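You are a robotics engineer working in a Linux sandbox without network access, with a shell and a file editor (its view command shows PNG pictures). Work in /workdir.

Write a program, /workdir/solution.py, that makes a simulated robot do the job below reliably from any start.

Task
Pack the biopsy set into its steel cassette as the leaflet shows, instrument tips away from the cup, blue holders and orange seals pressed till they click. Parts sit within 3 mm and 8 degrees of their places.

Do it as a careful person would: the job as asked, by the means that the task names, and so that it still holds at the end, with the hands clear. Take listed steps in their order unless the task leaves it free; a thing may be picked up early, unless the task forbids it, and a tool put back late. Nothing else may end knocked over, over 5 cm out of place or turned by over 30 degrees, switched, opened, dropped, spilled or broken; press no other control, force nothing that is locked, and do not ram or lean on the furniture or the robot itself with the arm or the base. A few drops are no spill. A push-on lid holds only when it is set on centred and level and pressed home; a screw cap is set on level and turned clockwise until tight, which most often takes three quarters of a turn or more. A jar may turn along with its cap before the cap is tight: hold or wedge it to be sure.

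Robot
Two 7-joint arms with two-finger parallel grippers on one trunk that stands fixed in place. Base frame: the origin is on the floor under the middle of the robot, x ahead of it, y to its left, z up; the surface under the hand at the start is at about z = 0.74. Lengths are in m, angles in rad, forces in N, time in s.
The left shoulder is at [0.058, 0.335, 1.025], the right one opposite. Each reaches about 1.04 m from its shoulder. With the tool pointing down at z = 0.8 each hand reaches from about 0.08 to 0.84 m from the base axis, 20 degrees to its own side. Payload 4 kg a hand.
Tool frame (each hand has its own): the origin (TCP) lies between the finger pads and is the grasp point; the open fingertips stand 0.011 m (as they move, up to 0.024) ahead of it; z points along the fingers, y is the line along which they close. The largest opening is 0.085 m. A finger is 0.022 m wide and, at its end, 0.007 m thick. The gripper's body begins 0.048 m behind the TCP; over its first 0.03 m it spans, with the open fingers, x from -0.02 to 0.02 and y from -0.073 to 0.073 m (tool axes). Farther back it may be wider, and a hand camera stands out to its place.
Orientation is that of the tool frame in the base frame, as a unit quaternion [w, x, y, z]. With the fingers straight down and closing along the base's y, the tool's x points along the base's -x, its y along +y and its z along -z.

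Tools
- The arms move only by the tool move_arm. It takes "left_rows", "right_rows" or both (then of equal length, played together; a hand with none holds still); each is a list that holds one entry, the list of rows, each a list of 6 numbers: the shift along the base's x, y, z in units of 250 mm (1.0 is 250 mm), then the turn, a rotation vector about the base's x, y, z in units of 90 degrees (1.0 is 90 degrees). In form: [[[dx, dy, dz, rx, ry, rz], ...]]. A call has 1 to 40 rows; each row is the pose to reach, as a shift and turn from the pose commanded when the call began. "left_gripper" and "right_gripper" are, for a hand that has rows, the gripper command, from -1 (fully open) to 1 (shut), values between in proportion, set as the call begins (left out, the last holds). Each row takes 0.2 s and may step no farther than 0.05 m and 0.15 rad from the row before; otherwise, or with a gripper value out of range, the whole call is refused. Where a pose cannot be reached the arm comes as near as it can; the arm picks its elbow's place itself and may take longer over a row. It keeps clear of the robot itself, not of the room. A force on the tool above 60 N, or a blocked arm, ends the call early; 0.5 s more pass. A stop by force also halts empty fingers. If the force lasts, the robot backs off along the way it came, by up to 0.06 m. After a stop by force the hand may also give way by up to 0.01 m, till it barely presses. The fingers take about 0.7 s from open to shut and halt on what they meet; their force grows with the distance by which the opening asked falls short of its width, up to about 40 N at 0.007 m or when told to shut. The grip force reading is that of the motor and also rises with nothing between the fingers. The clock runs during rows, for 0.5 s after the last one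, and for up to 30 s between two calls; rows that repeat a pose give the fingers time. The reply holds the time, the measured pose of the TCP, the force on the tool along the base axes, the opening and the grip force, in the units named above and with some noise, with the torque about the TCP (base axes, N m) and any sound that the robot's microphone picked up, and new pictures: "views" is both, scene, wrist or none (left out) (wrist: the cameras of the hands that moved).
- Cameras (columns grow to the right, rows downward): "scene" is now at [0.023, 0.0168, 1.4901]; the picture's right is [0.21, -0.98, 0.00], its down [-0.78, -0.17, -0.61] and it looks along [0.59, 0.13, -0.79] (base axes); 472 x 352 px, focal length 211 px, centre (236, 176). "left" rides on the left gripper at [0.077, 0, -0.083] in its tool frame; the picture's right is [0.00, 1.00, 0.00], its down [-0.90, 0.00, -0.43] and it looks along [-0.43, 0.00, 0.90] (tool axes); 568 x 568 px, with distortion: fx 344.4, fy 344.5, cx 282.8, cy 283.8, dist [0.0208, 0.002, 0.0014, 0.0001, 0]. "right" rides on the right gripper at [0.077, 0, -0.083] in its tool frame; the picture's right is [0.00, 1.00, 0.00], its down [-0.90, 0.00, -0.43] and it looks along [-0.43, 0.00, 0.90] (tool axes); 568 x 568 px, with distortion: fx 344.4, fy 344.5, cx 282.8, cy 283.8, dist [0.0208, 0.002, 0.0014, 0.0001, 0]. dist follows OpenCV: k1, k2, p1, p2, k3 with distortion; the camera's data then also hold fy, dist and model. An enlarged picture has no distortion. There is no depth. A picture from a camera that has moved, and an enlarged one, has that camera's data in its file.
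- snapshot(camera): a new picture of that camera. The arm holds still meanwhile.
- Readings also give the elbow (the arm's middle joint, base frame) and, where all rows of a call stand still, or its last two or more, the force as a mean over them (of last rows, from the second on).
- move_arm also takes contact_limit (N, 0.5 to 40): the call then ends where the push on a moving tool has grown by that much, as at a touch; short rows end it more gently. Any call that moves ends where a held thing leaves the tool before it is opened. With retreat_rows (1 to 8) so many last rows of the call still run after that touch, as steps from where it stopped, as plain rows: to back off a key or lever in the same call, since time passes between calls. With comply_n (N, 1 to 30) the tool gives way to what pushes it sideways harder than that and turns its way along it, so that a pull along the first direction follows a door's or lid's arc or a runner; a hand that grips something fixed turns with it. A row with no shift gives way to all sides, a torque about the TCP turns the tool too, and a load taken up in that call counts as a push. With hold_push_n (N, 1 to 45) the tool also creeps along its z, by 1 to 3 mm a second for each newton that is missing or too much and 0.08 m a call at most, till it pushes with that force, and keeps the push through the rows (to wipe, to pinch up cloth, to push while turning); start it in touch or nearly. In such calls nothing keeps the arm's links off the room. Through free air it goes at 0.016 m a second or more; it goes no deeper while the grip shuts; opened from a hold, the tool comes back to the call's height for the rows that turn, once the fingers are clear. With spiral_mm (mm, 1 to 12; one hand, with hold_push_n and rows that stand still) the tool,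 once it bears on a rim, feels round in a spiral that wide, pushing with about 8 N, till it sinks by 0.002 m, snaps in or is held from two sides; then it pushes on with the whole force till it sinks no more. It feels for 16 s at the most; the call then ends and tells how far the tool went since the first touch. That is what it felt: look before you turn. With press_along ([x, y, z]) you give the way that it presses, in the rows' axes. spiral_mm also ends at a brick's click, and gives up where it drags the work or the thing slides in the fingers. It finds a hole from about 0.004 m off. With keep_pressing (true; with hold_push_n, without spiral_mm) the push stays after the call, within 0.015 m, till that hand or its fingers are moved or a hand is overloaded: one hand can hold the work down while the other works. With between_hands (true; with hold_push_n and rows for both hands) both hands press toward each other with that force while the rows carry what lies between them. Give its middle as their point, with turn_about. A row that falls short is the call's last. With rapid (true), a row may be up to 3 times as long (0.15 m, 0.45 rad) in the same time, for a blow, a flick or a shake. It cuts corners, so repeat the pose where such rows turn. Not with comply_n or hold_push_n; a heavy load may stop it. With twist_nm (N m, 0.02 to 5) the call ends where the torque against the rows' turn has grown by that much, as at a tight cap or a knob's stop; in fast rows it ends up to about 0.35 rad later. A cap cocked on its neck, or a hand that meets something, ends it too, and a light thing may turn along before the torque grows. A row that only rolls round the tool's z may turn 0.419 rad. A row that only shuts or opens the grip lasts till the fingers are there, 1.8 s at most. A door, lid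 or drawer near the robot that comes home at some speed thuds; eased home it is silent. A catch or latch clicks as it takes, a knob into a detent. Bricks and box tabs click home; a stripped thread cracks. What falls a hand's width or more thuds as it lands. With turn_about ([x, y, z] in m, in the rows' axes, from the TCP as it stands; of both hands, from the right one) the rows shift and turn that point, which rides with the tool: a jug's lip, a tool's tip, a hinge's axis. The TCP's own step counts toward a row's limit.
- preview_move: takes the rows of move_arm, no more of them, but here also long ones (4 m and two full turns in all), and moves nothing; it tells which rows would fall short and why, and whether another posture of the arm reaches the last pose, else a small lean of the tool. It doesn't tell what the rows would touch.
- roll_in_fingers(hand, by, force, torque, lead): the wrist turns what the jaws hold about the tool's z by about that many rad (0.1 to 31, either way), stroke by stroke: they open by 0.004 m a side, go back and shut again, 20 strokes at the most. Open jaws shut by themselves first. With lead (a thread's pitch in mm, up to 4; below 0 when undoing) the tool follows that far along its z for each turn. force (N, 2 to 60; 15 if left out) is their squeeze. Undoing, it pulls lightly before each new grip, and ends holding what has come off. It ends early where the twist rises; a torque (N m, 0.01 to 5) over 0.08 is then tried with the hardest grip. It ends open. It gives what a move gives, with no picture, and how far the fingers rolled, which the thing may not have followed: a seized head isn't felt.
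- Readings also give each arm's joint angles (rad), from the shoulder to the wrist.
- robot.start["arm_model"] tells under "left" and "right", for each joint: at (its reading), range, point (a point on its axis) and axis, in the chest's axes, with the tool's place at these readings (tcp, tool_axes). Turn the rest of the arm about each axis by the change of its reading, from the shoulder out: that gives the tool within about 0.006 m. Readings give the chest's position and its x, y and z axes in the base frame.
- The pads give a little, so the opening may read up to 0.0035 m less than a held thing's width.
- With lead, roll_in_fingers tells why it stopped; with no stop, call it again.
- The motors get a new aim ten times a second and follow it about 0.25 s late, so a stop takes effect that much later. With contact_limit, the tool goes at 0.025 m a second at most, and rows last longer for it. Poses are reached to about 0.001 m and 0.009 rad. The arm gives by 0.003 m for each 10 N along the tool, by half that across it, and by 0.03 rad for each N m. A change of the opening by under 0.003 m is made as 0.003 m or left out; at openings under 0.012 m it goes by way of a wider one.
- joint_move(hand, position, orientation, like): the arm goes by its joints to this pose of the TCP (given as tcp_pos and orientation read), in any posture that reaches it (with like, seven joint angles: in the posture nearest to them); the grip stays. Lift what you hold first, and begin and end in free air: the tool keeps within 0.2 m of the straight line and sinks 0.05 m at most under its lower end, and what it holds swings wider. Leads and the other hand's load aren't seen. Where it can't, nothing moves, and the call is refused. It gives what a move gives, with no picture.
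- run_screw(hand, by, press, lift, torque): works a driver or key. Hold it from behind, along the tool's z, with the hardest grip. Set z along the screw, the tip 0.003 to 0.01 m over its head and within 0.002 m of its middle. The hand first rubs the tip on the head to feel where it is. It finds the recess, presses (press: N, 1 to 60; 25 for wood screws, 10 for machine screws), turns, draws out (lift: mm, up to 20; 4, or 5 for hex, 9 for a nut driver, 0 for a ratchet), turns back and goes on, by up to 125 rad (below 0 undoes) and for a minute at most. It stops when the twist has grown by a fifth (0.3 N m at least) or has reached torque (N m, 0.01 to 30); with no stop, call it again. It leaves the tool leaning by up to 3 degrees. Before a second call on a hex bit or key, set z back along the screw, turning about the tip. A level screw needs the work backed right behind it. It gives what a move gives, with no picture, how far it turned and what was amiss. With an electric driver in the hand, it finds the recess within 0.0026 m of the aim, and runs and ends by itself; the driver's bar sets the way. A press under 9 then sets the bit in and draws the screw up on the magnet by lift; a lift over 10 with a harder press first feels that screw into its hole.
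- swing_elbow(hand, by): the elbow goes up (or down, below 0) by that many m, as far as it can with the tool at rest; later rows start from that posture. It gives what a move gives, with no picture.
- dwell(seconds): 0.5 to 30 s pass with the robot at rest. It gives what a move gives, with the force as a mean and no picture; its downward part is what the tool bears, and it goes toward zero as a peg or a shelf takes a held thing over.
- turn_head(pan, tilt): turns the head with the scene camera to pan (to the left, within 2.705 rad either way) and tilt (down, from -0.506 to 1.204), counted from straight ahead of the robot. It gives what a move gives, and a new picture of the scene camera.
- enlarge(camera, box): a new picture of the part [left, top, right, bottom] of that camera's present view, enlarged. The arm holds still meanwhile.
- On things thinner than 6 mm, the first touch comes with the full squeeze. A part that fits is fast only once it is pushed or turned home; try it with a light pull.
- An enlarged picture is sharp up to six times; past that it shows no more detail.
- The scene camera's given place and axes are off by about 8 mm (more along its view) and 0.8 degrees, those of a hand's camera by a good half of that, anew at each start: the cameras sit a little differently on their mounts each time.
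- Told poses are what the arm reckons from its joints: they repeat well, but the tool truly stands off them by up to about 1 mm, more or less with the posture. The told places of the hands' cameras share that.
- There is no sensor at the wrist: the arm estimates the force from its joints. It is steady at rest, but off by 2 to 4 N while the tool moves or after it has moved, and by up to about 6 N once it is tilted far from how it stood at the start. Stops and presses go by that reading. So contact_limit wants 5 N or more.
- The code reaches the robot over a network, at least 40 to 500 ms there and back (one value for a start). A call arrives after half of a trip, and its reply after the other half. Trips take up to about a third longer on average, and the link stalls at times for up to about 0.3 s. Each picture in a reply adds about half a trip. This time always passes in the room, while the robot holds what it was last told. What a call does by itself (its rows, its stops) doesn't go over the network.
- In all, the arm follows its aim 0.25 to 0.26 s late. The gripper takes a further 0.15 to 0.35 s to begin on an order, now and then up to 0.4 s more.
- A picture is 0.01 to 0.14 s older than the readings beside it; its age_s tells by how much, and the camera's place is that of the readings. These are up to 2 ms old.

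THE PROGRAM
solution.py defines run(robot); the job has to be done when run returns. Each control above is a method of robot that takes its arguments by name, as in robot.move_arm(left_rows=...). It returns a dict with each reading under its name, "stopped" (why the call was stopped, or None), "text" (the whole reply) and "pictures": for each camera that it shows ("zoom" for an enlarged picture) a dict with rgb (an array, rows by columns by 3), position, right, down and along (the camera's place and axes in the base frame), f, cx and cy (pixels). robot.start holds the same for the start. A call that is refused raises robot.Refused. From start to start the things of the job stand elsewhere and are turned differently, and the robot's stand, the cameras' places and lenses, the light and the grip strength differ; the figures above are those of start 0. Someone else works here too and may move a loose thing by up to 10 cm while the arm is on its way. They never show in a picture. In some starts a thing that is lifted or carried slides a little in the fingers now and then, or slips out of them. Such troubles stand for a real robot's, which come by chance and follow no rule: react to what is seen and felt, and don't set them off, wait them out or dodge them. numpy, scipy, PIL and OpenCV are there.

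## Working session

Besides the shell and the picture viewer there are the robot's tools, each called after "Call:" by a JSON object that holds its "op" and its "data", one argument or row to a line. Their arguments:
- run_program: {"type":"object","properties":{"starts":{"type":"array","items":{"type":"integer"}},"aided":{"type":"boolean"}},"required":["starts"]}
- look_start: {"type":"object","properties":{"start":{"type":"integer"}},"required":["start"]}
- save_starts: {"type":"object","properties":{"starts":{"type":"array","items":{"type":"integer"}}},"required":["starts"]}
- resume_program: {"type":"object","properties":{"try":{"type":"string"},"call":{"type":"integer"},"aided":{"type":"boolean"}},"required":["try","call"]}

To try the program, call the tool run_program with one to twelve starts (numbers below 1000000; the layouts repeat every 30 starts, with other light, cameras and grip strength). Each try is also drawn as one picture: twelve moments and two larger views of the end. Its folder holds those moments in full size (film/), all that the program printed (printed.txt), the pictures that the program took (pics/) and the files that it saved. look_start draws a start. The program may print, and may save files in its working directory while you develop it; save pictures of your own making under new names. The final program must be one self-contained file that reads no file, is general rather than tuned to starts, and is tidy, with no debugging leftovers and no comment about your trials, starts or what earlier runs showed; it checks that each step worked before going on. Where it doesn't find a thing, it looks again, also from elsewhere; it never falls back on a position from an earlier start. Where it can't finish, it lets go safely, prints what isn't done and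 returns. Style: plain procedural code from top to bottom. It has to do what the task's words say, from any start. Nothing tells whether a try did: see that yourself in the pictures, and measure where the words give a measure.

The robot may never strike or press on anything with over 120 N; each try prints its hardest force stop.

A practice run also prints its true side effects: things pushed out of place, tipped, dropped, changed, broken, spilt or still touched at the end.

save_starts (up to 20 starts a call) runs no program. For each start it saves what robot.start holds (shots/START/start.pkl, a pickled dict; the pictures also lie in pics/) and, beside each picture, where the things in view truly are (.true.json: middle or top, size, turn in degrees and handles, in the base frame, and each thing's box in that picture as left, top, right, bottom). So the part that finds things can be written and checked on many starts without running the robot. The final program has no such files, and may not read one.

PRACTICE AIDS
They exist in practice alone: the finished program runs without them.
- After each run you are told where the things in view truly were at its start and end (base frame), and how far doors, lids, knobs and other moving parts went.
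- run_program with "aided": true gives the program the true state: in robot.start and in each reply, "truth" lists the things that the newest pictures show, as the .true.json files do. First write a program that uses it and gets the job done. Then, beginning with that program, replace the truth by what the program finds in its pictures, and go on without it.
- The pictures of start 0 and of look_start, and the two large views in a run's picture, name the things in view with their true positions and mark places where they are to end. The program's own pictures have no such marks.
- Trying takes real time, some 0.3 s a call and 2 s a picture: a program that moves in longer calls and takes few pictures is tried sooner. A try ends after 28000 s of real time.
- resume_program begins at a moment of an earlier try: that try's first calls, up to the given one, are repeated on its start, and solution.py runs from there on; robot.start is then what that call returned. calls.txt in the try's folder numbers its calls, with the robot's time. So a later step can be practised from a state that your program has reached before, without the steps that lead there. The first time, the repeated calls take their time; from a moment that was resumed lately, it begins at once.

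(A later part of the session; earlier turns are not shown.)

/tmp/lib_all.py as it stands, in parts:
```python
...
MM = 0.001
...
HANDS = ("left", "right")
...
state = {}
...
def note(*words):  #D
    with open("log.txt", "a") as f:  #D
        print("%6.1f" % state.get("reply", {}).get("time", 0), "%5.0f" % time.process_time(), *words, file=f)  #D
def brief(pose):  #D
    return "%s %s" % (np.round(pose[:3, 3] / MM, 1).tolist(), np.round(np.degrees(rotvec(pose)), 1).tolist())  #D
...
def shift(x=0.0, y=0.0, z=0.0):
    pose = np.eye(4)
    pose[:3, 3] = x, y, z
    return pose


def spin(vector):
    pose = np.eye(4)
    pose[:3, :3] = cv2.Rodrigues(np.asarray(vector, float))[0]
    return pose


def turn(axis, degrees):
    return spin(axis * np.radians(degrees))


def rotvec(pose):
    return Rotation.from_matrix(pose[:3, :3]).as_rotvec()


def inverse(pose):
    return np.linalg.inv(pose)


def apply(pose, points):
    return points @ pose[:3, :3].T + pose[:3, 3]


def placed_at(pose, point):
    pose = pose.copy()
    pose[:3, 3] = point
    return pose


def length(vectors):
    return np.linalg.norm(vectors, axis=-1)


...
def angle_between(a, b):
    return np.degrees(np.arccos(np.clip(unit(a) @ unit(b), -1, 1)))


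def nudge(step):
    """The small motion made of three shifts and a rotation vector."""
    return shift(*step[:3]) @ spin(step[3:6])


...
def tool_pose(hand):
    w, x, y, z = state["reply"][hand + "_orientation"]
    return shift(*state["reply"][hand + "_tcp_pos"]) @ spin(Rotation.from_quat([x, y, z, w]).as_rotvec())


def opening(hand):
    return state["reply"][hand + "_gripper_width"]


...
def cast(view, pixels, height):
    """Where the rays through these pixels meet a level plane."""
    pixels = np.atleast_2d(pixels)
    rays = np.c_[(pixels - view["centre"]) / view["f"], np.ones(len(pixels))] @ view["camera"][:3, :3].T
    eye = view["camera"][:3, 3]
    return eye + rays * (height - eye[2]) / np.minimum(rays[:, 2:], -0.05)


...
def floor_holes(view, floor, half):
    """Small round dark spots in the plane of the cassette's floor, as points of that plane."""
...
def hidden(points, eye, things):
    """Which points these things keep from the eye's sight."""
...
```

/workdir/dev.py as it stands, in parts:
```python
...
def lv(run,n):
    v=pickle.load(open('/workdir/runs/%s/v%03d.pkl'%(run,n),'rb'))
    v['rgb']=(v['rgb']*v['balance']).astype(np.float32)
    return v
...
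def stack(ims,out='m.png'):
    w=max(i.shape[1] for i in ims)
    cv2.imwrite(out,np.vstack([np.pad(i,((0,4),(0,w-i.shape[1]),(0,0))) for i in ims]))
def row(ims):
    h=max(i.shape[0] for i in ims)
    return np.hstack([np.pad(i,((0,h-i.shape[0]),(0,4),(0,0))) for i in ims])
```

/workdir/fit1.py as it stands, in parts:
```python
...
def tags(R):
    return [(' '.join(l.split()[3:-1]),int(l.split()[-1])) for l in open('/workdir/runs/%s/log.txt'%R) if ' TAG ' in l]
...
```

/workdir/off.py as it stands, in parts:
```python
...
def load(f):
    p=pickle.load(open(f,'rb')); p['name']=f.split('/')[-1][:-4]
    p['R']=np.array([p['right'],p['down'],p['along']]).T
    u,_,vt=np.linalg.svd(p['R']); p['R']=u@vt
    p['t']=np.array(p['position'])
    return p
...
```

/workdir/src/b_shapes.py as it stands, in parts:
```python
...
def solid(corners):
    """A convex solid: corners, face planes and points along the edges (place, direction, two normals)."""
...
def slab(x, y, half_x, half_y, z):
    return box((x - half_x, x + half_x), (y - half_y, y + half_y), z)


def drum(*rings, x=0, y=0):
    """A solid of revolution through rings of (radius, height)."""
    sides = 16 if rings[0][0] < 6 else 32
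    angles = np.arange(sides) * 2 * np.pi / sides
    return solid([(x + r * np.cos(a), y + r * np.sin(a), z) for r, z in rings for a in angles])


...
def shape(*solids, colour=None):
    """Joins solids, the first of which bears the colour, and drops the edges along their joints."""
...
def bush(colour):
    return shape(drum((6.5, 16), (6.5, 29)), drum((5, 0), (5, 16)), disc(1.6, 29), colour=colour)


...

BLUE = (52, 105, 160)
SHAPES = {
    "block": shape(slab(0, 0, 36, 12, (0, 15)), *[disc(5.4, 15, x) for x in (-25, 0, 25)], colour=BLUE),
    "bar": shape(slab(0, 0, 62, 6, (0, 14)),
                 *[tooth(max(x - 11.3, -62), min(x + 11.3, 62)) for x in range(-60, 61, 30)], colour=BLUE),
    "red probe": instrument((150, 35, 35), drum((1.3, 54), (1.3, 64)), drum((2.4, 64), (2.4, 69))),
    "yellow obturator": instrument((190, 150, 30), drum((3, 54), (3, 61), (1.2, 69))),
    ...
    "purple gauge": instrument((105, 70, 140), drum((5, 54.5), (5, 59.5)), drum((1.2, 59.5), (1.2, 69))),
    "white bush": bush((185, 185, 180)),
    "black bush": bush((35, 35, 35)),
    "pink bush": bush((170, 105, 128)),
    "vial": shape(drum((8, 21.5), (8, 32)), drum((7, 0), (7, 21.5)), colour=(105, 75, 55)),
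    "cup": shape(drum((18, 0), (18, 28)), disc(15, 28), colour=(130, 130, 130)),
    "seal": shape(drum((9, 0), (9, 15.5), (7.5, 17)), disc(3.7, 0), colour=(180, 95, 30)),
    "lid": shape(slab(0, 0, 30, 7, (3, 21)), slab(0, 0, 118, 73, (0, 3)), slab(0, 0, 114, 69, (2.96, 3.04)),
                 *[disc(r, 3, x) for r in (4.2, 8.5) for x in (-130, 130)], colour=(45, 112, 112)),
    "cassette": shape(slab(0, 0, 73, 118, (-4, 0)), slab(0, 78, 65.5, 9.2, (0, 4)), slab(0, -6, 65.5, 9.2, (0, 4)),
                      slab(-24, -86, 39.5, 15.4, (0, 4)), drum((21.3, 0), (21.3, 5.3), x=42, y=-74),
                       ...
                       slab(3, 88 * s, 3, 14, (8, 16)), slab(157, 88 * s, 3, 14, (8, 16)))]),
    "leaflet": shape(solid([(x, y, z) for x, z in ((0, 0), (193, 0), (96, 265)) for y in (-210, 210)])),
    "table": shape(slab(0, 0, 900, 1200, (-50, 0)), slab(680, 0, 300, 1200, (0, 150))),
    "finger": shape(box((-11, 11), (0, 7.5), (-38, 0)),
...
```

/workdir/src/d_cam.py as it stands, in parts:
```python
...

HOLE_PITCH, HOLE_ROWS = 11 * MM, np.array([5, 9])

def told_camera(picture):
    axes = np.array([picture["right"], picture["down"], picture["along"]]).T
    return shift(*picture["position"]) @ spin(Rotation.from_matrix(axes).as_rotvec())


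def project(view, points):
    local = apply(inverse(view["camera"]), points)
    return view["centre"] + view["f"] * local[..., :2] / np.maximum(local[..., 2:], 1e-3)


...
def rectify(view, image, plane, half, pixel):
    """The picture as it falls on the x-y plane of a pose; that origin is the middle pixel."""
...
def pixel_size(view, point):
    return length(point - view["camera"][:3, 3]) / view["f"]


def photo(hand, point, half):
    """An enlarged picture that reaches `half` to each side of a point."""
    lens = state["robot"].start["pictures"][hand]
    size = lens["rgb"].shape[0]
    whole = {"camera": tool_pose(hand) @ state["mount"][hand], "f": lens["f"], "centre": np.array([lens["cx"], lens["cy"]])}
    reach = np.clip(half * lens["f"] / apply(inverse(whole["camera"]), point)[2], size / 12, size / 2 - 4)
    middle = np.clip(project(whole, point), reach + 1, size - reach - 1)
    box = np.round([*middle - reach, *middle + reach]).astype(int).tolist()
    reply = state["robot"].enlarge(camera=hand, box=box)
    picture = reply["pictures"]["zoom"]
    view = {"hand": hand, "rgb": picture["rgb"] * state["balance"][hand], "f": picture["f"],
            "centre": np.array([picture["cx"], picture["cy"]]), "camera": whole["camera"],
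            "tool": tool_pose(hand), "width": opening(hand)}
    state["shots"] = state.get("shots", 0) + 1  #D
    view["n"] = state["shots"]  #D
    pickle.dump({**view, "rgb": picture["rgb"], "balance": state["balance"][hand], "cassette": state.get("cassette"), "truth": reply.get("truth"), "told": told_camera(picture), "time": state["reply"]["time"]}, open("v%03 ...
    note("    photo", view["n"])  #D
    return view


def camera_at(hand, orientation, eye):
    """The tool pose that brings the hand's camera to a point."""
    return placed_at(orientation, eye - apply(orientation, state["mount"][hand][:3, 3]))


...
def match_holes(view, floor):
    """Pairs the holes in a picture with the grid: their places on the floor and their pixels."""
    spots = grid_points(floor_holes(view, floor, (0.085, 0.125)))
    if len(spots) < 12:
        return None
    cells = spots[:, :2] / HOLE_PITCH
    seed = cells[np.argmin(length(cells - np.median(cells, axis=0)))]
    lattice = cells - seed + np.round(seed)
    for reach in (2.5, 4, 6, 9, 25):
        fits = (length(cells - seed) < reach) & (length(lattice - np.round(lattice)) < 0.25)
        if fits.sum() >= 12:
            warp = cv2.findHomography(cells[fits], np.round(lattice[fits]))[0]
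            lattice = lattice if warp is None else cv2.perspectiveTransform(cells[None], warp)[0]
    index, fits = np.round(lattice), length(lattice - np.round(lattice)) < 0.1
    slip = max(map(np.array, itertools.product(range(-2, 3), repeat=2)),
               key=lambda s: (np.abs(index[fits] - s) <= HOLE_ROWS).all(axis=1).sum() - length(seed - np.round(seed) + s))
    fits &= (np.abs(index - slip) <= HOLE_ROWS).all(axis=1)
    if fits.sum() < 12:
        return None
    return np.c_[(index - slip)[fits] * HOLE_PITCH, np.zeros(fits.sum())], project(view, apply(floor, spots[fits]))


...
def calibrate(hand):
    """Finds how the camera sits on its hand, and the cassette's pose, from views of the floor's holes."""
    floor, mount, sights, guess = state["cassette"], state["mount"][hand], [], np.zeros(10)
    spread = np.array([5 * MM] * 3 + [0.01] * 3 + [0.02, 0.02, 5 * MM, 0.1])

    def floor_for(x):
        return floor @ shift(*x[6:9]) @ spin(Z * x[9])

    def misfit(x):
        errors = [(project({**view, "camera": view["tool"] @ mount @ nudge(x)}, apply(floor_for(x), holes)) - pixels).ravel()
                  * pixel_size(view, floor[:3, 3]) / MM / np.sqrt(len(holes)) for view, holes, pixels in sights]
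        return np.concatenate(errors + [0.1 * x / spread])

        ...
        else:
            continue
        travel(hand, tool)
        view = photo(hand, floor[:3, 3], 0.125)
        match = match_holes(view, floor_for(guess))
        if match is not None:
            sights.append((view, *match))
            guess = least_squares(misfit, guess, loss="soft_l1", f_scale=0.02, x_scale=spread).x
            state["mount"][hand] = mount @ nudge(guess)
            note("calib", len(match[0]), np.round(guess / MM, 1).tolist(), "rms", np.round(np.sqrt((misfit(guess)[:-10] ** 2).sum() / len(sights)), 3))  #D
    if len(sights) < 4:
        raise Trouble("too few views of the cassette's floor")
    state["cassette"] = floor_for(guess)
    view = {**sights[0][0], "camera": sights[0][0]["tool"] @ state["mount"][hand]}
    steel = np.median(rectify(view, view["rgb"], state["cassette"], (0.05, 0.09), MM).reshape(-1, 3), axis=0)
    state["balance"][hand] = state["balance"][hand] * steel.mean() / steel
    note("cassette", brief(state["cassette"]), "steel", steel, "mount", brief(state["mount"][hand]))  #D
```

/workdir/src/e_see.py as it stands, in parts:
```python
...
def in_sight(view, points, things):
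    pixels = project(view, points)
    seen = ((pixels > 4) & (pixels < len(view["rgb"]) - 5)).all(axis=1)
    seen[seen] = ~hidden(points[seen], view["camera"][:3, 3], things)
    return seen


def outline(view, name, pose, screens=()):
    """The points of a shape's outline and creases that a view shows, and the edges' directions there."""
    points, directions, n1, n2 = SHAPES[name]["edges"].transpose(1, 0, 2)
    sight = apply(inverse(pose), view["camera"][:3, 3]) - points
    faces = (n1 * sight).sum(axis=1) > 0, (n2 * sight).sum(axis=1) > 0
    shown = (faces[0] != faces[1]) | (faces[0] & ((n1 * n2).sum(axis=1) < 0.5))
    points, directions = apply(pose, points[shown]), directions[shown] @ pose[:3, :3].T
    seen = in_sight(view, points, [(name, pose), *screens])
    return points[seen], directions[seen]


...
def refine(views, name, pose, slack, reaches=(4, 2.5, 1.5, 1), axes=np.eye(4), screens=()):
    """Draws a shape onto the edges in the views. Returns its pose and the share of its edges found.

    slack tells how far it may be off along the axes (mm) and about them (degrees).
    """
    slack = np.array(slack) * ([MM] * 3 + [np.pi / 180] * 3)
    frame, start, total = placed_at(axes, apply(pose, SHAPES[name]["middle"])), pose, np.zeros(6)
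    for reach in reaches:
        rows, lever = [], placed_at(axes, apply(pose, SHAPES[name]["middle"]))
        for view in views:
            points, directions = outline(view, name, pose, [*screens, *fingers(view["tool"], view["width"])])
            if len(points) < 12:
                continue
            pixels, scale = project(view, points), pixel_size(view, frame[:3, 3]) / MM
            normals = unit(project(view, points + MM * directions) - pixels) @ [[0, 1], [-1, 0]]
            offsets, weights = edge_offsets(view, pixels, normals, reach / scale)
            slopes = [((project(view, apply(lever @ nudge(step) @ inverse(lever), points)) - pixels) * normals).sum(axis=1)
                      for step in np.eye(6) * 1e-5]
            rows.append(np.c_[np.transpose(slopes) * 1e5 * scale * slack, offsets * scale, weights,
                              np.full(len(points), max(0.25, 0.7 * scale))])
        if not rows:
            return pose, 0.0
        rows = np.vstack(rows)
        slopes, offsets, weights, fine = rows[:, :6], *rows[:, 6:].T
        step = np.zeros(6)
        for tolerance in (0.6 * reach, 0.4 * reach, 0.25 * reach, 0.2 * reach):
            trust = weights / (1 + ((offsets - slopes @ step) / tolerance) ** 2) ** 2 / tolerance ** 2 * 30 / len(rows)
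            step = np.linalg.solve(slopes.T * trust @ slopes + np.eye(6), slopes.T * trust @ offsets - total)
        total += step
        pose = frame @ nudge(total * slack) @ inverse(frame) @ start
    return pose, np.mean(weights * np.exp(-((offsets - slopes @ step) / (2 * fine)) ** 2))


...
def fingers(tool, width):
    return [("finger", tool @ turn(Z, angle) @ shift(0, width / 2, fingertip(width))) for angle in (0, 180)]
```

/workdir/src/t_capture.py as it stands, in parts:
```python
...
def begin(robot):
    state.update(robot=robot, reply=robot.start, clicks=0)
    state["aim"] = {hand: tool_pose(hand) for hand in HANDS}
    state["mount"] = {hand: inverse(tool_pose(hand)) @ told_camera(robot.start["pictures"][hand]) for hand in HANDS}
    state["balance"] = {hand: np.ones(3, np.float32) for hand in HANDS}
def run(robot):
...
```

```bash
cd /workdir && python3 - <<'EOF'
s=open('src/d_cam.py').read()
s=s.replace('''    slip = max(map(np.array, itertools.product(range(-2, 3), repeat=2)),
               key=lambda s: (np.abs(index[fits] - s) <= HOLE_ROWS).all(axis=1).sum() - length(seed - np.round(seed) + s))
    fits &= (np.abs(index - slip) <= HOLE_ROWS).all(axis=1)
    if fits.sum() < 12:
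        return None
    return np.c_[(index - slip)[fits] * HOLE_PITCH, np.zeros(fits.sum())], project(view, apply(floor, spots[fits]))
''','''    best, best_score = None, 10
    for slip in itertools.product(range(-2, 3), repeat=2):
        holes = np.c_[(index - slip) * HOLE_PITCH, np.zeros(len(index))]
        kept = fits & (np.abs(index - slip) <= HOLE_ROWS).all(axis=1)
        kept &= ~hidden(apply(floor, holes + 5.4 * MM * Z), view["camera"][:3, 3] + 5.4 * MM * Z, [("walls", floor @ shift(z=5.4 * MM))])
        score = kept.sum() - 2 * length(seed - np.round(seed) + slip)
        if score > best_score:
            best, best_score = (holes[kept], project(view, apply(floor, spots[kept]))), score
    return best
'''.replace('''apply(floor, holes + 5.4 * MM * Z), view["camera"][:3, 3] + 5.4 * MM * Z, [("walls", floor @ shift(z=5.4 * MM))]''','''apply(floor, holes), view["camera"][:3, 3], [("walls", floor)]'''))
open('src/d_cam.py','w').write(s)
s=open('src/b_shapes.py').read()
a=s.index('    "cassette": shape'); b=s.index('    "board"')
s=s[:a]+'''    "floor": shape(slab(0, 0, 73, 118, (-4, 0)), slab(0, 78, 65.5, 9.2, (0, 4)), slab(0, -6, 65.5, 9.2, (0, 4)),
                   slab(-24, -86, 39.5, 15.4, (0, 4)), drum((21.3, 0), (21.3, 5.3), x=42, y=-74),
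                   drum((10, 0), (10, 9.3), x=-20, y=-50)),
    "walls": shape(*[piece for s in (-1, 1) for piece in (
        slab(71.5 * s, 0, 1.5, 118, (0, 35.5)), slab(0, 116.5 * s, 70, 1.5, (0, 35.5)),
        slab(0, 130 * s, 14, 12, (27, 33)), drum((3.3, 33), (3.3, 46), (2.1, 49.3), y=130 * s))]),
'''+s[b:]
open('src/b_shapes.py','w').write(s)
EOF
cat > cal5.py <<'EOF'
from dev import *
import json
for s in (1,2,6,7,9):
  R='011_start%d'%s
  S=pickle.load(open('runs/%s/state.pkl'%R,'rb'))
  ns=[int(l.split()[-1]) for l,m in zip(*(lambda L:(L,L[1:]))(open('runs/%s/log.txt'%R).readlines())) if 'calib' in m]
  J=[json.load(open(f)) for f in sorted(glob.glob('runs/%s/pics/*zoom*.json'%R)) if 'true' not in f]
  floor=S['cassette'];out={}
  for hand in HANDS:
    D=[]
    for n in ns:
        v=lv(R,n)
        if v['hand']==hand:
            if not D: M=inverse(v['tool'])@v['camera']
            v['told']=told_camera(J[n-1]); v['age']=J[n-1]['age_s']
            v['camera']=v['tool']@M; D.append((v,*match_holes(v,floor)))
    Mt=np.mean([inverse(v['tool'])@v['told'] for v,_,_ in D],0); Mt=placed_at(spin(rotvec(Mt)),Mt[:3,3])
    res=[]
    for k in (0,0.5,1):
      def cam(v):
        d=inverse(v['tool']@Mt)@v['told']; return v['tool']@Mt@nudge(k*np.r_[d[:3,3],rotvec(d)])
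      C=[cam(v) for v,_,_ in D]
      def f(x):
        F=floor@shift(*x[6:9])@spin(Z*x[9])
        return np.concatenate([(project({**v,'camera':c@nudge(x)},apply(F,h))-p).ravel()*0.45 for c,(v,h,p) in zip(C,D)])
      r=least_squares(f,np.zeros(10),x_scale=0.001);res.append(np.sqrt((r.fun**2).mean()*2))
      if k==0: out[hand]=Mt@nudge(r.x)
    print(s,hand,np.array(res),[len(d[1]) for d in D],'age',[d[0]['age'] for d in D],'dev',np.array([np.degrees(length(rotvec(inverse(v['tool']@Mt)@v['told']))) for v,_,_ in D]))
  for f_ in glob.glob('runs/%s/v0*.pkl'%R):
    v=pickle.load(open(f_,'rb'))
    if v['n'] not in ns:
        v['camera']=v['tool']@out[v['hand']]; pickle.dump(v,open(f_,'wb'))
  print('   dt',[l.split()[1] for l in open('runs/%s/calls.txt'%R)][3:9])
EOF
python3 cal5.py
```

```text
1 left [0.26 0.16 0.2 ] [152, 147, 141, 165, 151, 157] age [0.043, 0.019, 0.036, 0.027, 0.017, 0.029] dev [0.12 0.13 0.11 0.05 0.17 0.12]
1 right [0.3  0.18 0.18] [153, 150, 154, 157, 154, 157] age [0.023, 0.047, 0.047, 0.042, 0.019, 0.045] dev [0.09 0.04 0.16 0.09 0.06 0.06]
   dt ['18.6', '19.1', '24.5', '25.0', '28.9', '29.4']
2 left [0.48 0.32 0.27] [157, 148, 143, 165, 152, 156] age [0.045, 0.02, 0.026, 0.031, 0.047, 0.051] dev [0.19 0.16 0.09 0.08 0.07 0.11]
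2 right [0.41 0.26 0.18] [165, 155, 158, 162, 152, 157] age [0.037, 0.039, 0.049, 0.033, 0.044, 0.033] dev [0.12 0.08 0.22 0.15 0.02 0.1 ]
   dt ['17.7', '17.9', '22.9', '23.1', '26.6', '26.8']
6 left [0.32 0.17 0.14] [150, 142, 135, 50, 138, 150] age [0.048, 0.031, 0.04, 0.049, 0.04, 0.05] dev [0.14 0.2  0.17 0.13 0.07 0.22]
6 right [0.37 0.22 0.2 ] [158, 148, 157, 161, 151, 159] age [0.027, 0.029, 0.042, 0.047, 0.051, 0.042] dev [0.07 0.15 0.2  0.16 0.1  0.25]
   dt ['16.8', '17.1', '22.0', '22.3', '26.0', '26.3']
7 left [0.26 0.18 0.17] [154, 140, 139, 152, 148, 156] age [0.022, 0.028, 0.023, 0.022, 0.033, 0.035] dev [0.16 0.1  0.17 0.12 0.03 0.13]
7 right [3.12 3.13 3.16] [153, 152, 150, 158, 150, 154] age [0.028, 0.035, 0.018, 0.044, 0.016, 0.014] dev [0.12 0.07 0.2  0.09 0.03 0.13]
   dt ['18.3', '18.4', '23.3', '23.4', '26.8', '26.9']
9 left [0.21 0.16 0.32] [154, 146, 139, 156, 152, 152] age [0.072, 0.095, 0.097, 0.101, 0.082, 0.095] dev [0.15 0.2  0.17 0.04 0.15 0.16]
9 right [0.24 0.21 0.26] [153, 151, 155, 150, 153, 150] age [0.096, 0.102, 0.093, 0.093, 0.079, 0.101] dev [0.11 0.16 0.14 0.14 0.02 0.13]
   dt ['17.6', '17.6', '22.5', '22.5', '24.6', '24.7']
```

```bash
cd /workdir && python3 - <<'EOF'
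from dev import *
R='011_start7'
S=pickle.load(open('runs/%s/state.pkl'%R,'rb')); floor=S['cassette']
ims=[]
for n in range(20,26):
    v=lv(R,n)
    if n==20: M=inverse(v['tool'])@v['camera']
    v['camera']=v['tool']@M
    h,p=match_holes(v,floor)
    im=np.clip(v['rgb'],0,255).astype(np.uint8)[:,:,::-1].copy()
    for q in project(v,apply(floor,floor_holes(v,floor,(0.085,0.125)))): cv2.circle(im,tuple(q.round().astype(int).tolist()),4,(255,0,0),1)
    for q in p: cv2.circle(im,tuple(q.round().astype(int).tolist()),7,(0,0,255),1)
    print(n,(h.min(0)/0.011)[:2],(h.max(0)/0.011)[:2],np.median(cast(v,p,floor[2,3])-apply(floor,h),0)/MM)
    ims.append(cv2.resize(im,(500,500),interpolation=cv2.INTER_AREA))
stack([row(ims[:3]),row(ims[3:])])
EOF
```

```text
20 [-5. -9.] [5. 9.] [ 3.34 -5.77  0.  ]
21 [-5. -9.] [5. 9.] [6.26 1.77 0.  ]
22 [-5. -9.] [5. 9.] [2.45 5.48 0.  ]
23 [-5. -9.] [5. 9.] [ 3.78 -5.35  0.  ]
24 [-5. -9.] [5. 8.] [2.4  5.27 0.  ]
25 [-5. -9.] [5. 9.] [-4.85 -3.65  0.  ]
```

View /workdir/m.png

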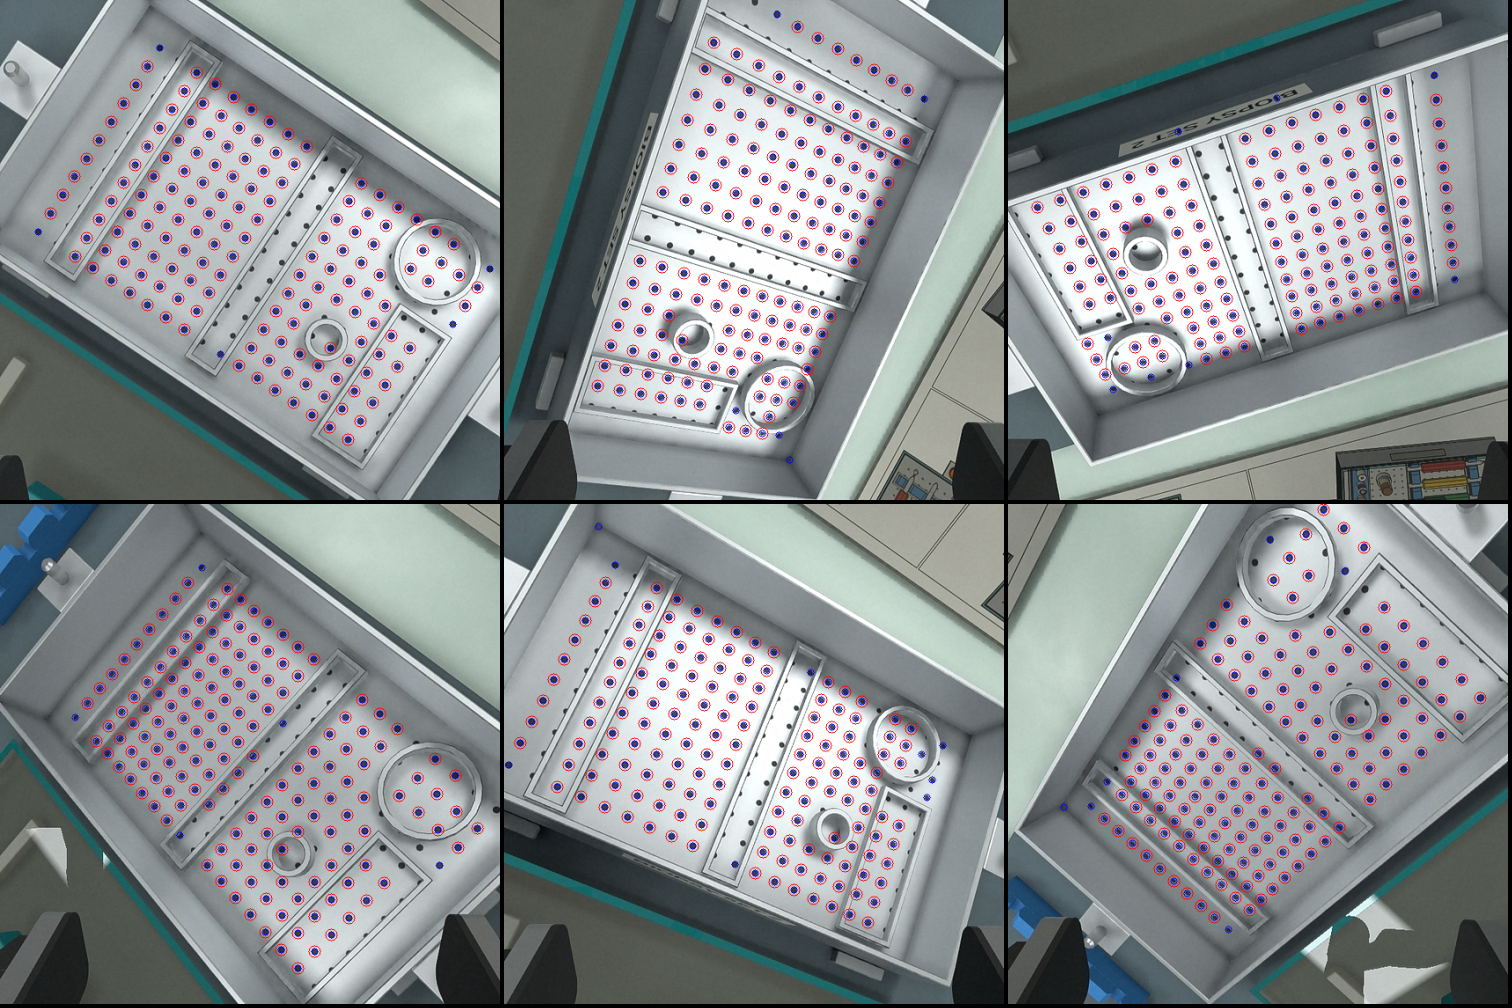

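```bash
cd /workdir
python3 - <<'EOF'
s=open('src/d_cam.py').read()
s=s.replace('''        kept = fits & (np.abs(index - slip) <= HOLE_ROWS).all(axis=1)
''','''        kept = fits & (np.abs(index - slip) <= HOLE_ROWS).all(axis=1) & ~np.isin((index - slip)[:, 1], ROWS_UNDER_RIBS)
''').replace("HOLE_PITCH, HOLE_ROWS = 11 * MM, np.array([5, 9])","HOLE_PITCH, HOLE_ROWS, ROWS_UNDER_RIBS = 11 * MM, np.array([5, 9]), (0, 8)")
a=s.index('def photo'); b=s.index('def camera_at')
s=s[:a]+'''def photo(hand, point, half):
    """Lets the arm come to rest and takes an enlarged picture that reaches `half` to each side of a point."""
    state["reply"] = state["robot"].dwell(seconds=0.7)
    lens = state["robot"].start["pictures"][hand]
    size = lens["rgb"].shape[0]
    whole = {"camera": tool_pose(hand) @ state["mount"][hand] @ state["skew"][hand],
             "f": lens["f"], "centre": np.array([lens["cx"], lens["cy"]])}
    reach = np.clip(half * lens["f"] / apply(inverse(whole["camera"]), point)[2], size / 12, size / 2 - 4)
    middle = np.clip(project(whole, point), reach + 1, size - reach - 1)
    box = np.round([*middle - reach, *middle + reach]).astype(int).tolist()
    picture = state["robot"].enlarge(camera=hand, box=box)["pictures"]["zoom"]
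    told = told_camera(picture)
    view = {"rgb": picture["rgb"] * state["balance"][hand], "told": told, "camera": told @ state["skew"][hand],
            "f": picture["f"], "centre": np.array([picture["cx"], picture["cy"]]),
            "tool": tool_pose(hand), "width": opening(hand)}
    state["shots"] = state.get("shots", 0) + 1  #D
    view["n"] = state["shots"]  #D
    pickle.dump({**view, "hand": hand, "rgb": picture["rgb"], "balance": state["balance"][hand], "truth": state["reply"].get("truth"), "time": state["reply"]["time"], "state": {k: state[k] for k in state if k not in ("robot", "reply")}}, open("v%03d.pkl" % view["n"], "wb"))  #D
    note("    photo", view["n"], "dev %.2f" % np.degrees(length(rotvec(inverse(view["camera"]) @ whole["camera"]))))  #D
    return view


'''+s[b:]
s=s.replace('''    floor, mount, sights, guess = state["cassette"], state["mount"][hand], [], np.zeros(10)
''','''    floor, sights, guess = state["cassette"], [], np.zeros(10)
''').replace('''view["tool"] @ mount @ nudge(x)''','''view["told"] @ nudge(x)''').replace('''state["mount"][hand] = mount @ nudge(guess)''','''state["skew"][hand] = nudge(guess)''').replace('''sights[0][0]["tool"] @ state["mount"][hand]}''','''sights[0][0]["told"] @ state["skew"][hand]}''').replace('"mount", brief(state["mount"][hand])','"skew", brief(state["skew"][hand])')
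open('src/d_cam.py','w').write(s)

s=open('src/e_see.py').read()
s=s.replace('''def outline(view, name, pose, screens=()):''','''def outline(view, name, pose):''').replace('''    seen = in_sight(view, points, [(name, pose), *screens])
    return points[seen], directions[seen]
''','''    shown = ~hidden(points, view["camera"][:3, 3], [(name, pose)])
    return points[shown], directions[shown]
''').replace('''            points, directions = outline(view, name, pose, [*screens, *fingers(view["tool"], view["width"])])
            if len(points) < 12:
                continue
''','''            points, directions = outline(view, name, pose)
            seen = in_sight(view, points, screens)
            points, directions, missing = points[seen], directions[seen], missing + np.sum(~seen)
            if len(points) < 12:
                continue
''').replace('''        rows, lever = [], placed_at''','''        rows, missing, lever = [], 0, placed_at''').replace('''view["camera"][:3, 3], things)
    return seen''','''view["camera"][:3, 3], [*things, *fingers(view["tool"], view["width"])])
    return seen''').replace('''    return pose, np.mean(weights * np.exp(-((offsets - slopes @ step) / (2 * fine)) ** 2))''','''    return pose, np.sum(weights * np.exp(-((offsets - slopes @ step) / (2 * fine)) ** 2)) / (len(rows) + 0.25 * missing)''')
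s+='''

def likeness(rgb, colour):
    """How well pixels match a colour, from 0 to 1; shade counts for little."""
    wanted = np.log(np.float32(colour) + 10)
    excess = np.log(np.maximum(rgb, 0) + 10) - wanted
    shade = excess.mean(axis=-1)
    hue = length(excess - shade[..., None]) / (0.07 + 0.3 * length(wanted - wanted.mean()))
    return np.exp(-hue ** 2 - (shade / 0.6) ** 2)


def colour_match(view, name, pose):
    """How well the coloured solid of a part agrees with the picture."""
    part = SHAPES[name]
    points = apply(pose, part["middle"] + 0.7 * (part["solids"][0]["edges"][:, 0] - part["middle"]))
    pixels = project(view, points[in_sight(view, points, [])]).round().astype(int)
    return likeness(view["rgb"][pixels[:, 1], pixels[:, 0]], part["colour"]).mean() if len(pixels) else 0.0


def ground_at(point):
    """The height of the table, the board or the cassette's floor under a point."""
    for frame, half, top in ((state["cassette"], (0.07, 0.115), 0), (state["board"], (0.17, 0.29), 8 * MM)):
        if (np.abs(apply(inverse(frame), point)[:2]) < half).all():
            return frame[2, 3] + top
    return state["board"][2, 3]


def stood(name, orientation, spot):
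    """The pose of a shape that stands on the ground with its middle over a spot."""
    middle, corners = (apply(orientation, SHAPES[name][key]) for key in ("middle", "corners"))
    return placed_at(orientation, [*(spot - middle)[:2], ground_at(spot) - corners[:, 2].min()])


def stood_in_line(view, name, orientation, pixel):
    """The same, with its middle on the ray through a pixel."""
    pose = stood(name, orientation, cast(view, pixel, state["board"][2, 3] + 15 * MM)[0])
    return stood(name, orientation, cast(view, pixel, apply(pose, SHAPES[name]["middle"])[2])[0])


def edge_field(view, plane, half, pixel):
    """The strength and direction of the edges on a plane, as two channels of the doubled angle."""
    image = np.log(cv2.GaussianBlur(rectify(view, view["rgb"], plane, half, pixel), (0, 0), 0.7) + 25)
    slope = (cv2.Sobel(image, cv2.CV_32F, 1, 0) + 1j * cv2.Sobel(image, cv2.CV_32F, 0, 1)) / 8
    field = (slope ** 2).sum(axis=2) / ((np.abs(slope) ** 2).sum(axis=2) + 0.025 ** 2)
    return np.float32(np.dstack([field.real, field.imag]))


def scan(view, name, pixel, orientations, reach):
    """Slides a shape's outline about a pixel in each orientation. Returns scores and poses, best first."""
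    level = shift(*cast(view, pixel, state["board"][2, 3] + 8 * MM)[0])
    cell = np.clip(SHAPES[name]["size"] / 110, 0.7 * MM, 2 * MM)
    radius, leeway = int((0.62 * SHAPES[name]["size"] + 16 * MM) / cell), int(reach / cell)
    field = edge_field(view, level, (radius + leeway) * cell, cell)
    results = []
    for orientation in orientations:
        points, directions = outline(view, name, stood_in_line(view, name, orientation, pixel))
        a, b = ((cast(view, project(view, p), level[2, 3]) - level[:3, 3]) / cell for p in (points, points + MM * directions))
        doubled = 2 * np.arctan2((b - a)[:, 1], (b - a)[:, 0])
        cells = np.clip(a[:, :2].round().astype(int) + radius, 0, 2 * radius)
        kernel = np.zeros((2 * radius + 1, 2 * radius + 1, 2), np.float32)
        np.add.at(kernel, (cells[:, 1], cells[:, 0]), -np.c_[np.cos(doubled), np.sin(doubled)] / len(points))
        _, score, _, (u, v) = cv2.minMaxLoc(cv2.matchTemplate(field, kernel, cv2.TM_CCORR))
        spot = apply(level, np.array([u - leeway, v - leeway, 0]) * cell)
        results.append((score, stood_in_line(view, name, orientation, project(view, spot))))
    return sorted(results, key=lambda result: -result[0])


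def coloured_spots(view, name, screens):
    """The pixels at which a part's colour gathers in a patch of about its size."""
    middle = cast(view, [len(view["rgb"]) / 2] * 2, state["board"][2, 3] + 15 * MM)[0]
    scale = pixel_size(view, middle)
    small = cv2.resize(view["rgb"], None, fx=0.5, fy=0.5, interpolation=cv2.INTER_AREA)
    like = likeness(small, SHAPES[name]["colour"])
    sigma = np.ptp(SHAPES[name]["solids"][0]["corners"], axis=0).max() / 4 / (2 * scale)
    gathered = cv2.GaussianBlur(like, (0, 0), sigma) - cv2.GaussianBlur(like, (0, 0), 2.5 * sigma)
    peaks = (gathered >= cv2.dilate(gathered, np.ones((2 * int(1.5 * sigma) + 3,) * 2))) & (gathered > 0.025)
    pixels = (np.argwhere(peaks)[np.argsort(-gathered[peaks]), ::-1] * 2 + 0.5).reshape(-1, 2)
    spots = cast(view, pixels, middle[2])
    along = apply(inverse(state["board"]), spots)[:, 0]
    return pixels[(along > -0.23) & (along < 0.37) & in_sight(view, spots, screens)][:6]


def detect(view, name, screens):
    """All that looks like this part in a view, as (quality, name, pose)."""
    size = SHAPES[name]["size"]
    step = int(np.clip(0.6 / size, 3, 15))
    found = []
    for pixel in coloured_spots(view, name, screens):
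        for rest, period in RESTS[KIND[name]]:
            orientations = [turn(Z, yaw) @ rest for yaw in range(0, period, step)]
            ranked = scan(view, name, pixel, orientations, 0.2 * size + 6 * MM)
            turned_round = [r for r in ranked if angle_between(r[1][:3, 2], ranked[0][1][:3, 2]) > 120]
            for score, pose in ranked[:1] + turned_round[:1]:
                if score > 0.2 and colour_match(view, name, pose) > 0.15:
                    pose, quality = refine([view], name, pose, (5, 5, 3, 3, 3, 5), screens=screens)
                    found.append((quality * min(1, 0.4 + colour_match(view, name, pose)), name, pose))
                    state.setdefault("dbg", []).append((name, score, quality, colour_match(view, name, pose), pose))  #D
    return found


def middle_of(name, pose):
    return apply(pose, SHAPES[name]["middle"])


def overlap(first, second):
    """Whether two parts would take up the same room."""
    for (name, pose), (rival, rival_pose) in ((first, second), (second, first)):
        core = SHAPES[name]["solids"][0]["edges"][:, 0] * 0.6 + SHAPES[name]["middle"] * 0.4
        local = apply(inverse(rival_pose) @ pose, core)
        planes = SHAPES[rival]["solids"][0]["planes"]
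        if ((local @ planes[:, :3].T + planes[:, 3]).max(axis=1) < 0.5 * MM).any():
            return True
    return False
'''
open('src/e_see.py','w').write(s)
s=open('src/b_shapes.py').read()
s+='''INSTRUMENTS = ("purple gauge", "green tamper", "yellow obturator", "red probe")
KIND = {"block": "block", "bar": "bar", **{name: "instrument" for name in INSTRUMENTS},
        "white bush": "bush", "black bush": "bush", "pink bush": "bush",
        "vial": "vial", "cup": "cup", "lid": "lid", "seal": "seal"}

# The ways a kind of part can rest, the right way up first, and the turn after which each looks the same.
UPRIGHT, LYING, ON_SIDE, INVERTED = np.eye(4), turn(Y, 90), turn(X, 90), turn(X, 180)
RESTS = {"block": [(UPRIGHT, 180), (ON_SIDE, 360), (INVERTED, 180)],
         "bar": [(UPRIGHT, 180), (ON_SIDE, 360), (INVERTED, 180)],
         "instrument": [(LYING, 360)],
         "bush": [(UPRIGHT, 1), (turn(Y, 86), 360), (INVERTED, 1)],
         "vial": [(UPRIGHT, 1), (turn(Y, 87), 360), (INVERTED, 1)],
         "cup": [(UPRIGHT, 1), (LYING, 360), (INVERTED, 1)],
         "seal": [(UPRIGHT, 1), (LYING, 360), (INVERTED, 1)],
         "lid": [(UPRIGHT, 180)]}
'''
s=s.replace('''"leaflet": shape(solid([(x, y, z) for x, z in ((0, 0), (193, 0), (96, 265)) for y in (-210, 210)])),''','''"leaflet": shape(solid([(x, y, z) for x, z in ((0, 0), (193, 0), (96, 265)) for y in (-210, 210)])),
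    "leaflet foot": shape(solid([(x, y, z) for x, z in ((0, 0), (193, 0), (96, 265)) for y in (-210, 210)])),''') if 0 else s
s=s.replace("BLUE = (52, 105, 160)","BLUE = (50, 100, 148)").replace("bush((185, 185, 180))","bush((180, 177, 171))").replace("bush((35, 35, 35))","bush((36, 36, 36))").replace("(170, 105, 128)","(158, 104, 120)").replace("(105, 75, 55)","(95, 67, 48)").replace("(180, 95, 30)","(160, 85, 36)").replace("(45, 112, 112)","(50, 103, 105)")
open('src/b_shapes.py','w').write(s)
s=open('src/t_capture.py').read()
s=s.replace('''    state["balance"] = {hand''','''    state["skew"] = {hand: np.eye(4) for hand in HANDS}
    state["balance"] = {hand''')
open('src/t_capture.py','w').write(s)
EOF
sed -i 's/outline(v,name,pose,fingers(v\[.tool.\],v\[.width.\]))/outline(v,name,pose)/' fit1.py
python3 cal5.py | grep -v dt | cut -c1-60 | grep '^7'
cat > leaf1.py <<'EOF'
from fit1 import *
ims=[]
for R in ['011_start%d'%s for s in (1,2,6,7,9)]:
    S=pickle.load(open('runs/%s/state.pkl'%R,'rb')); state['cassette']=S['cassette']; state['board']=placed_at(S['cassette']@shift(-0.08),0)+0; state['board'][:3,3]=(S['cassette']@shift(-0.08,0,-0.012))[:3,3]
    V=[lv(R,n) for t,n in tags(R) if t=='survey']
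    p,q=refine(V,'board',state['board'],(2,2,1,0.01,0.01,1),screens=[('walls',S['cassette']),('floor',S['cassette'])]); print(R,'board',brief(p),q)
    state['board']=p
    res=[]
    for v in (V[0],V[4]):
        r=scan(v,'leaflet',project(v,apply(state['board'],np.array([0.3,0,0.088]))),[turn(Z,y) for y in range(-14,15,2)],0.09)
        print('  ',r[0][0],brief(inverse(p)@r[0][1]))
        res.append(refine([V[0],V[1],V[4],V[5]],'leaflet',r[0][1],(20,20,1,0.1,0.1,3),reaches=(16,10,6,3,2)))
        print('     ',res[-1][1],brief(inverse(p)@res[-1][0]))
    P=max(res,key=lambda r:r[1])[0]
    o=[]
    for v in (V[0],V[1],V[4],V[5]):
        im=np.clip(v['rgb'],0,255).astype(np.uint8)[:,:,::-1].copy()
        for n,pp in (('leaflet',P),('board',p),('walls',S['cassette'])):
          for u in project(v,outline(v,n,pp)[0]):
            if abs(u).max()<1000: cv2.circle(im,tuple(u.round().astype(int).tolist()),1,(0,0,255),-1)
        o.append(cv2.resize(im,(390,390),interpolation=cv2.INTER_AREA))
    ims.append(row(o))
stack(ims[2:])
EOF
time python3 leaf1.py
```

```text
7 left [0.26 0.18 0.17] [154, 140, 139, 152, 148, 156] age [
7 right [0.35 0.16 0.21] [153, 152, 150, 154, 150, 149] age 
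011_start1 board [586.0, 0.6, 739.6] [0.0, 0.0, -0.1] 0.2229971049257484
   0.29704493284225464 [195.7, -28.3, 0.0] [-0.0, -0.0, 0.1]
      0.19492590359334083 [196.7, -23.8, 0.1] [-0.0, 0.0, 1.1]
   0.30415821075439453 [198.8, -20.7, 0.0] [-0.0, -0.0, 0.1]
      0.19564988043135434 [196.7, -22.7, 0.1] [-0.0, 0.0, 1.1]
011_start2 board [584.6, 49.6, 739.6] [0.0, 0.0, -0.1] 0.26852044535721287
   0.3098457455635071 [206.6, 47.1, 0.0] [-0.0, -0.0, 0.1]
      0.2744141652780029 [210.1, 52.4, 0.1] [0.0, 0.0, 1.1]
   0.2676457166671753 [176.9, -47.3, 0.0] [-0.0, -0.0, 0.1]
      0.23114794553168902 [170.8, -48.5, -0.0] [-0.0, -0.0, 0.0]
011_start6 board [534.8, -99.4, 739.9] [0.0, -0.0, -0.0] 0.22956077718000142
   0.2811564803123474 [219.7, -24.4, -0.0] [-0.0, 0.0, -6.0]
      0.25933581099818453 [225.8, -30.6, -0.1] [-0.0, 0.0, -5.7]
   0.31381291151046753 [224.4, -26.2, -0.0] [-0.0, 0.0, -6.0]
      0.2569567032178043 [225.8, -30.6, -0.1] [-0.0, 0.0, -5.7]
011_start7 board [635.4, 100.8, 739.4] [0.0, -0.0, 0.2] 0.26639664830394205
   0.313711941242218 [216.4, -47.6, -0.0] [-0.0, 0.0, -6.2]
      0.236606568600265 [224.3, -48.9, -0.1] [-0.0, 0.0, -3.5]
   0.2789153754711151 [219.3, -32.4, -0.0] [-0.0, 0.0, -4.2]
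      0.16966973445192682 [224.8, -40.6, -0.0] [0.0, -0.0, -3.5]
011_start9 board [635.0, -49.8, 739.2] [-0.0, -0.0, 0.3] 0.24411189990596346
   0.2988322675228119 [205.2, 33.6, -0.0] [0.0, 0.0, -0.3]
      0.2676629976466426 [207.7, 36.3, -0.0] [0.0, 0.0, 0.2]
   0.2853885889053345 [168.1, 32.7, -0.0] [0.0, 0.0, 5.7]
      0.06805558971301529 [166.6, 37.0, -0.0] [-0.0, 0.0, 3.5]
real	0m3.089s
user	0m3.373s
sys	0m0.092s
```

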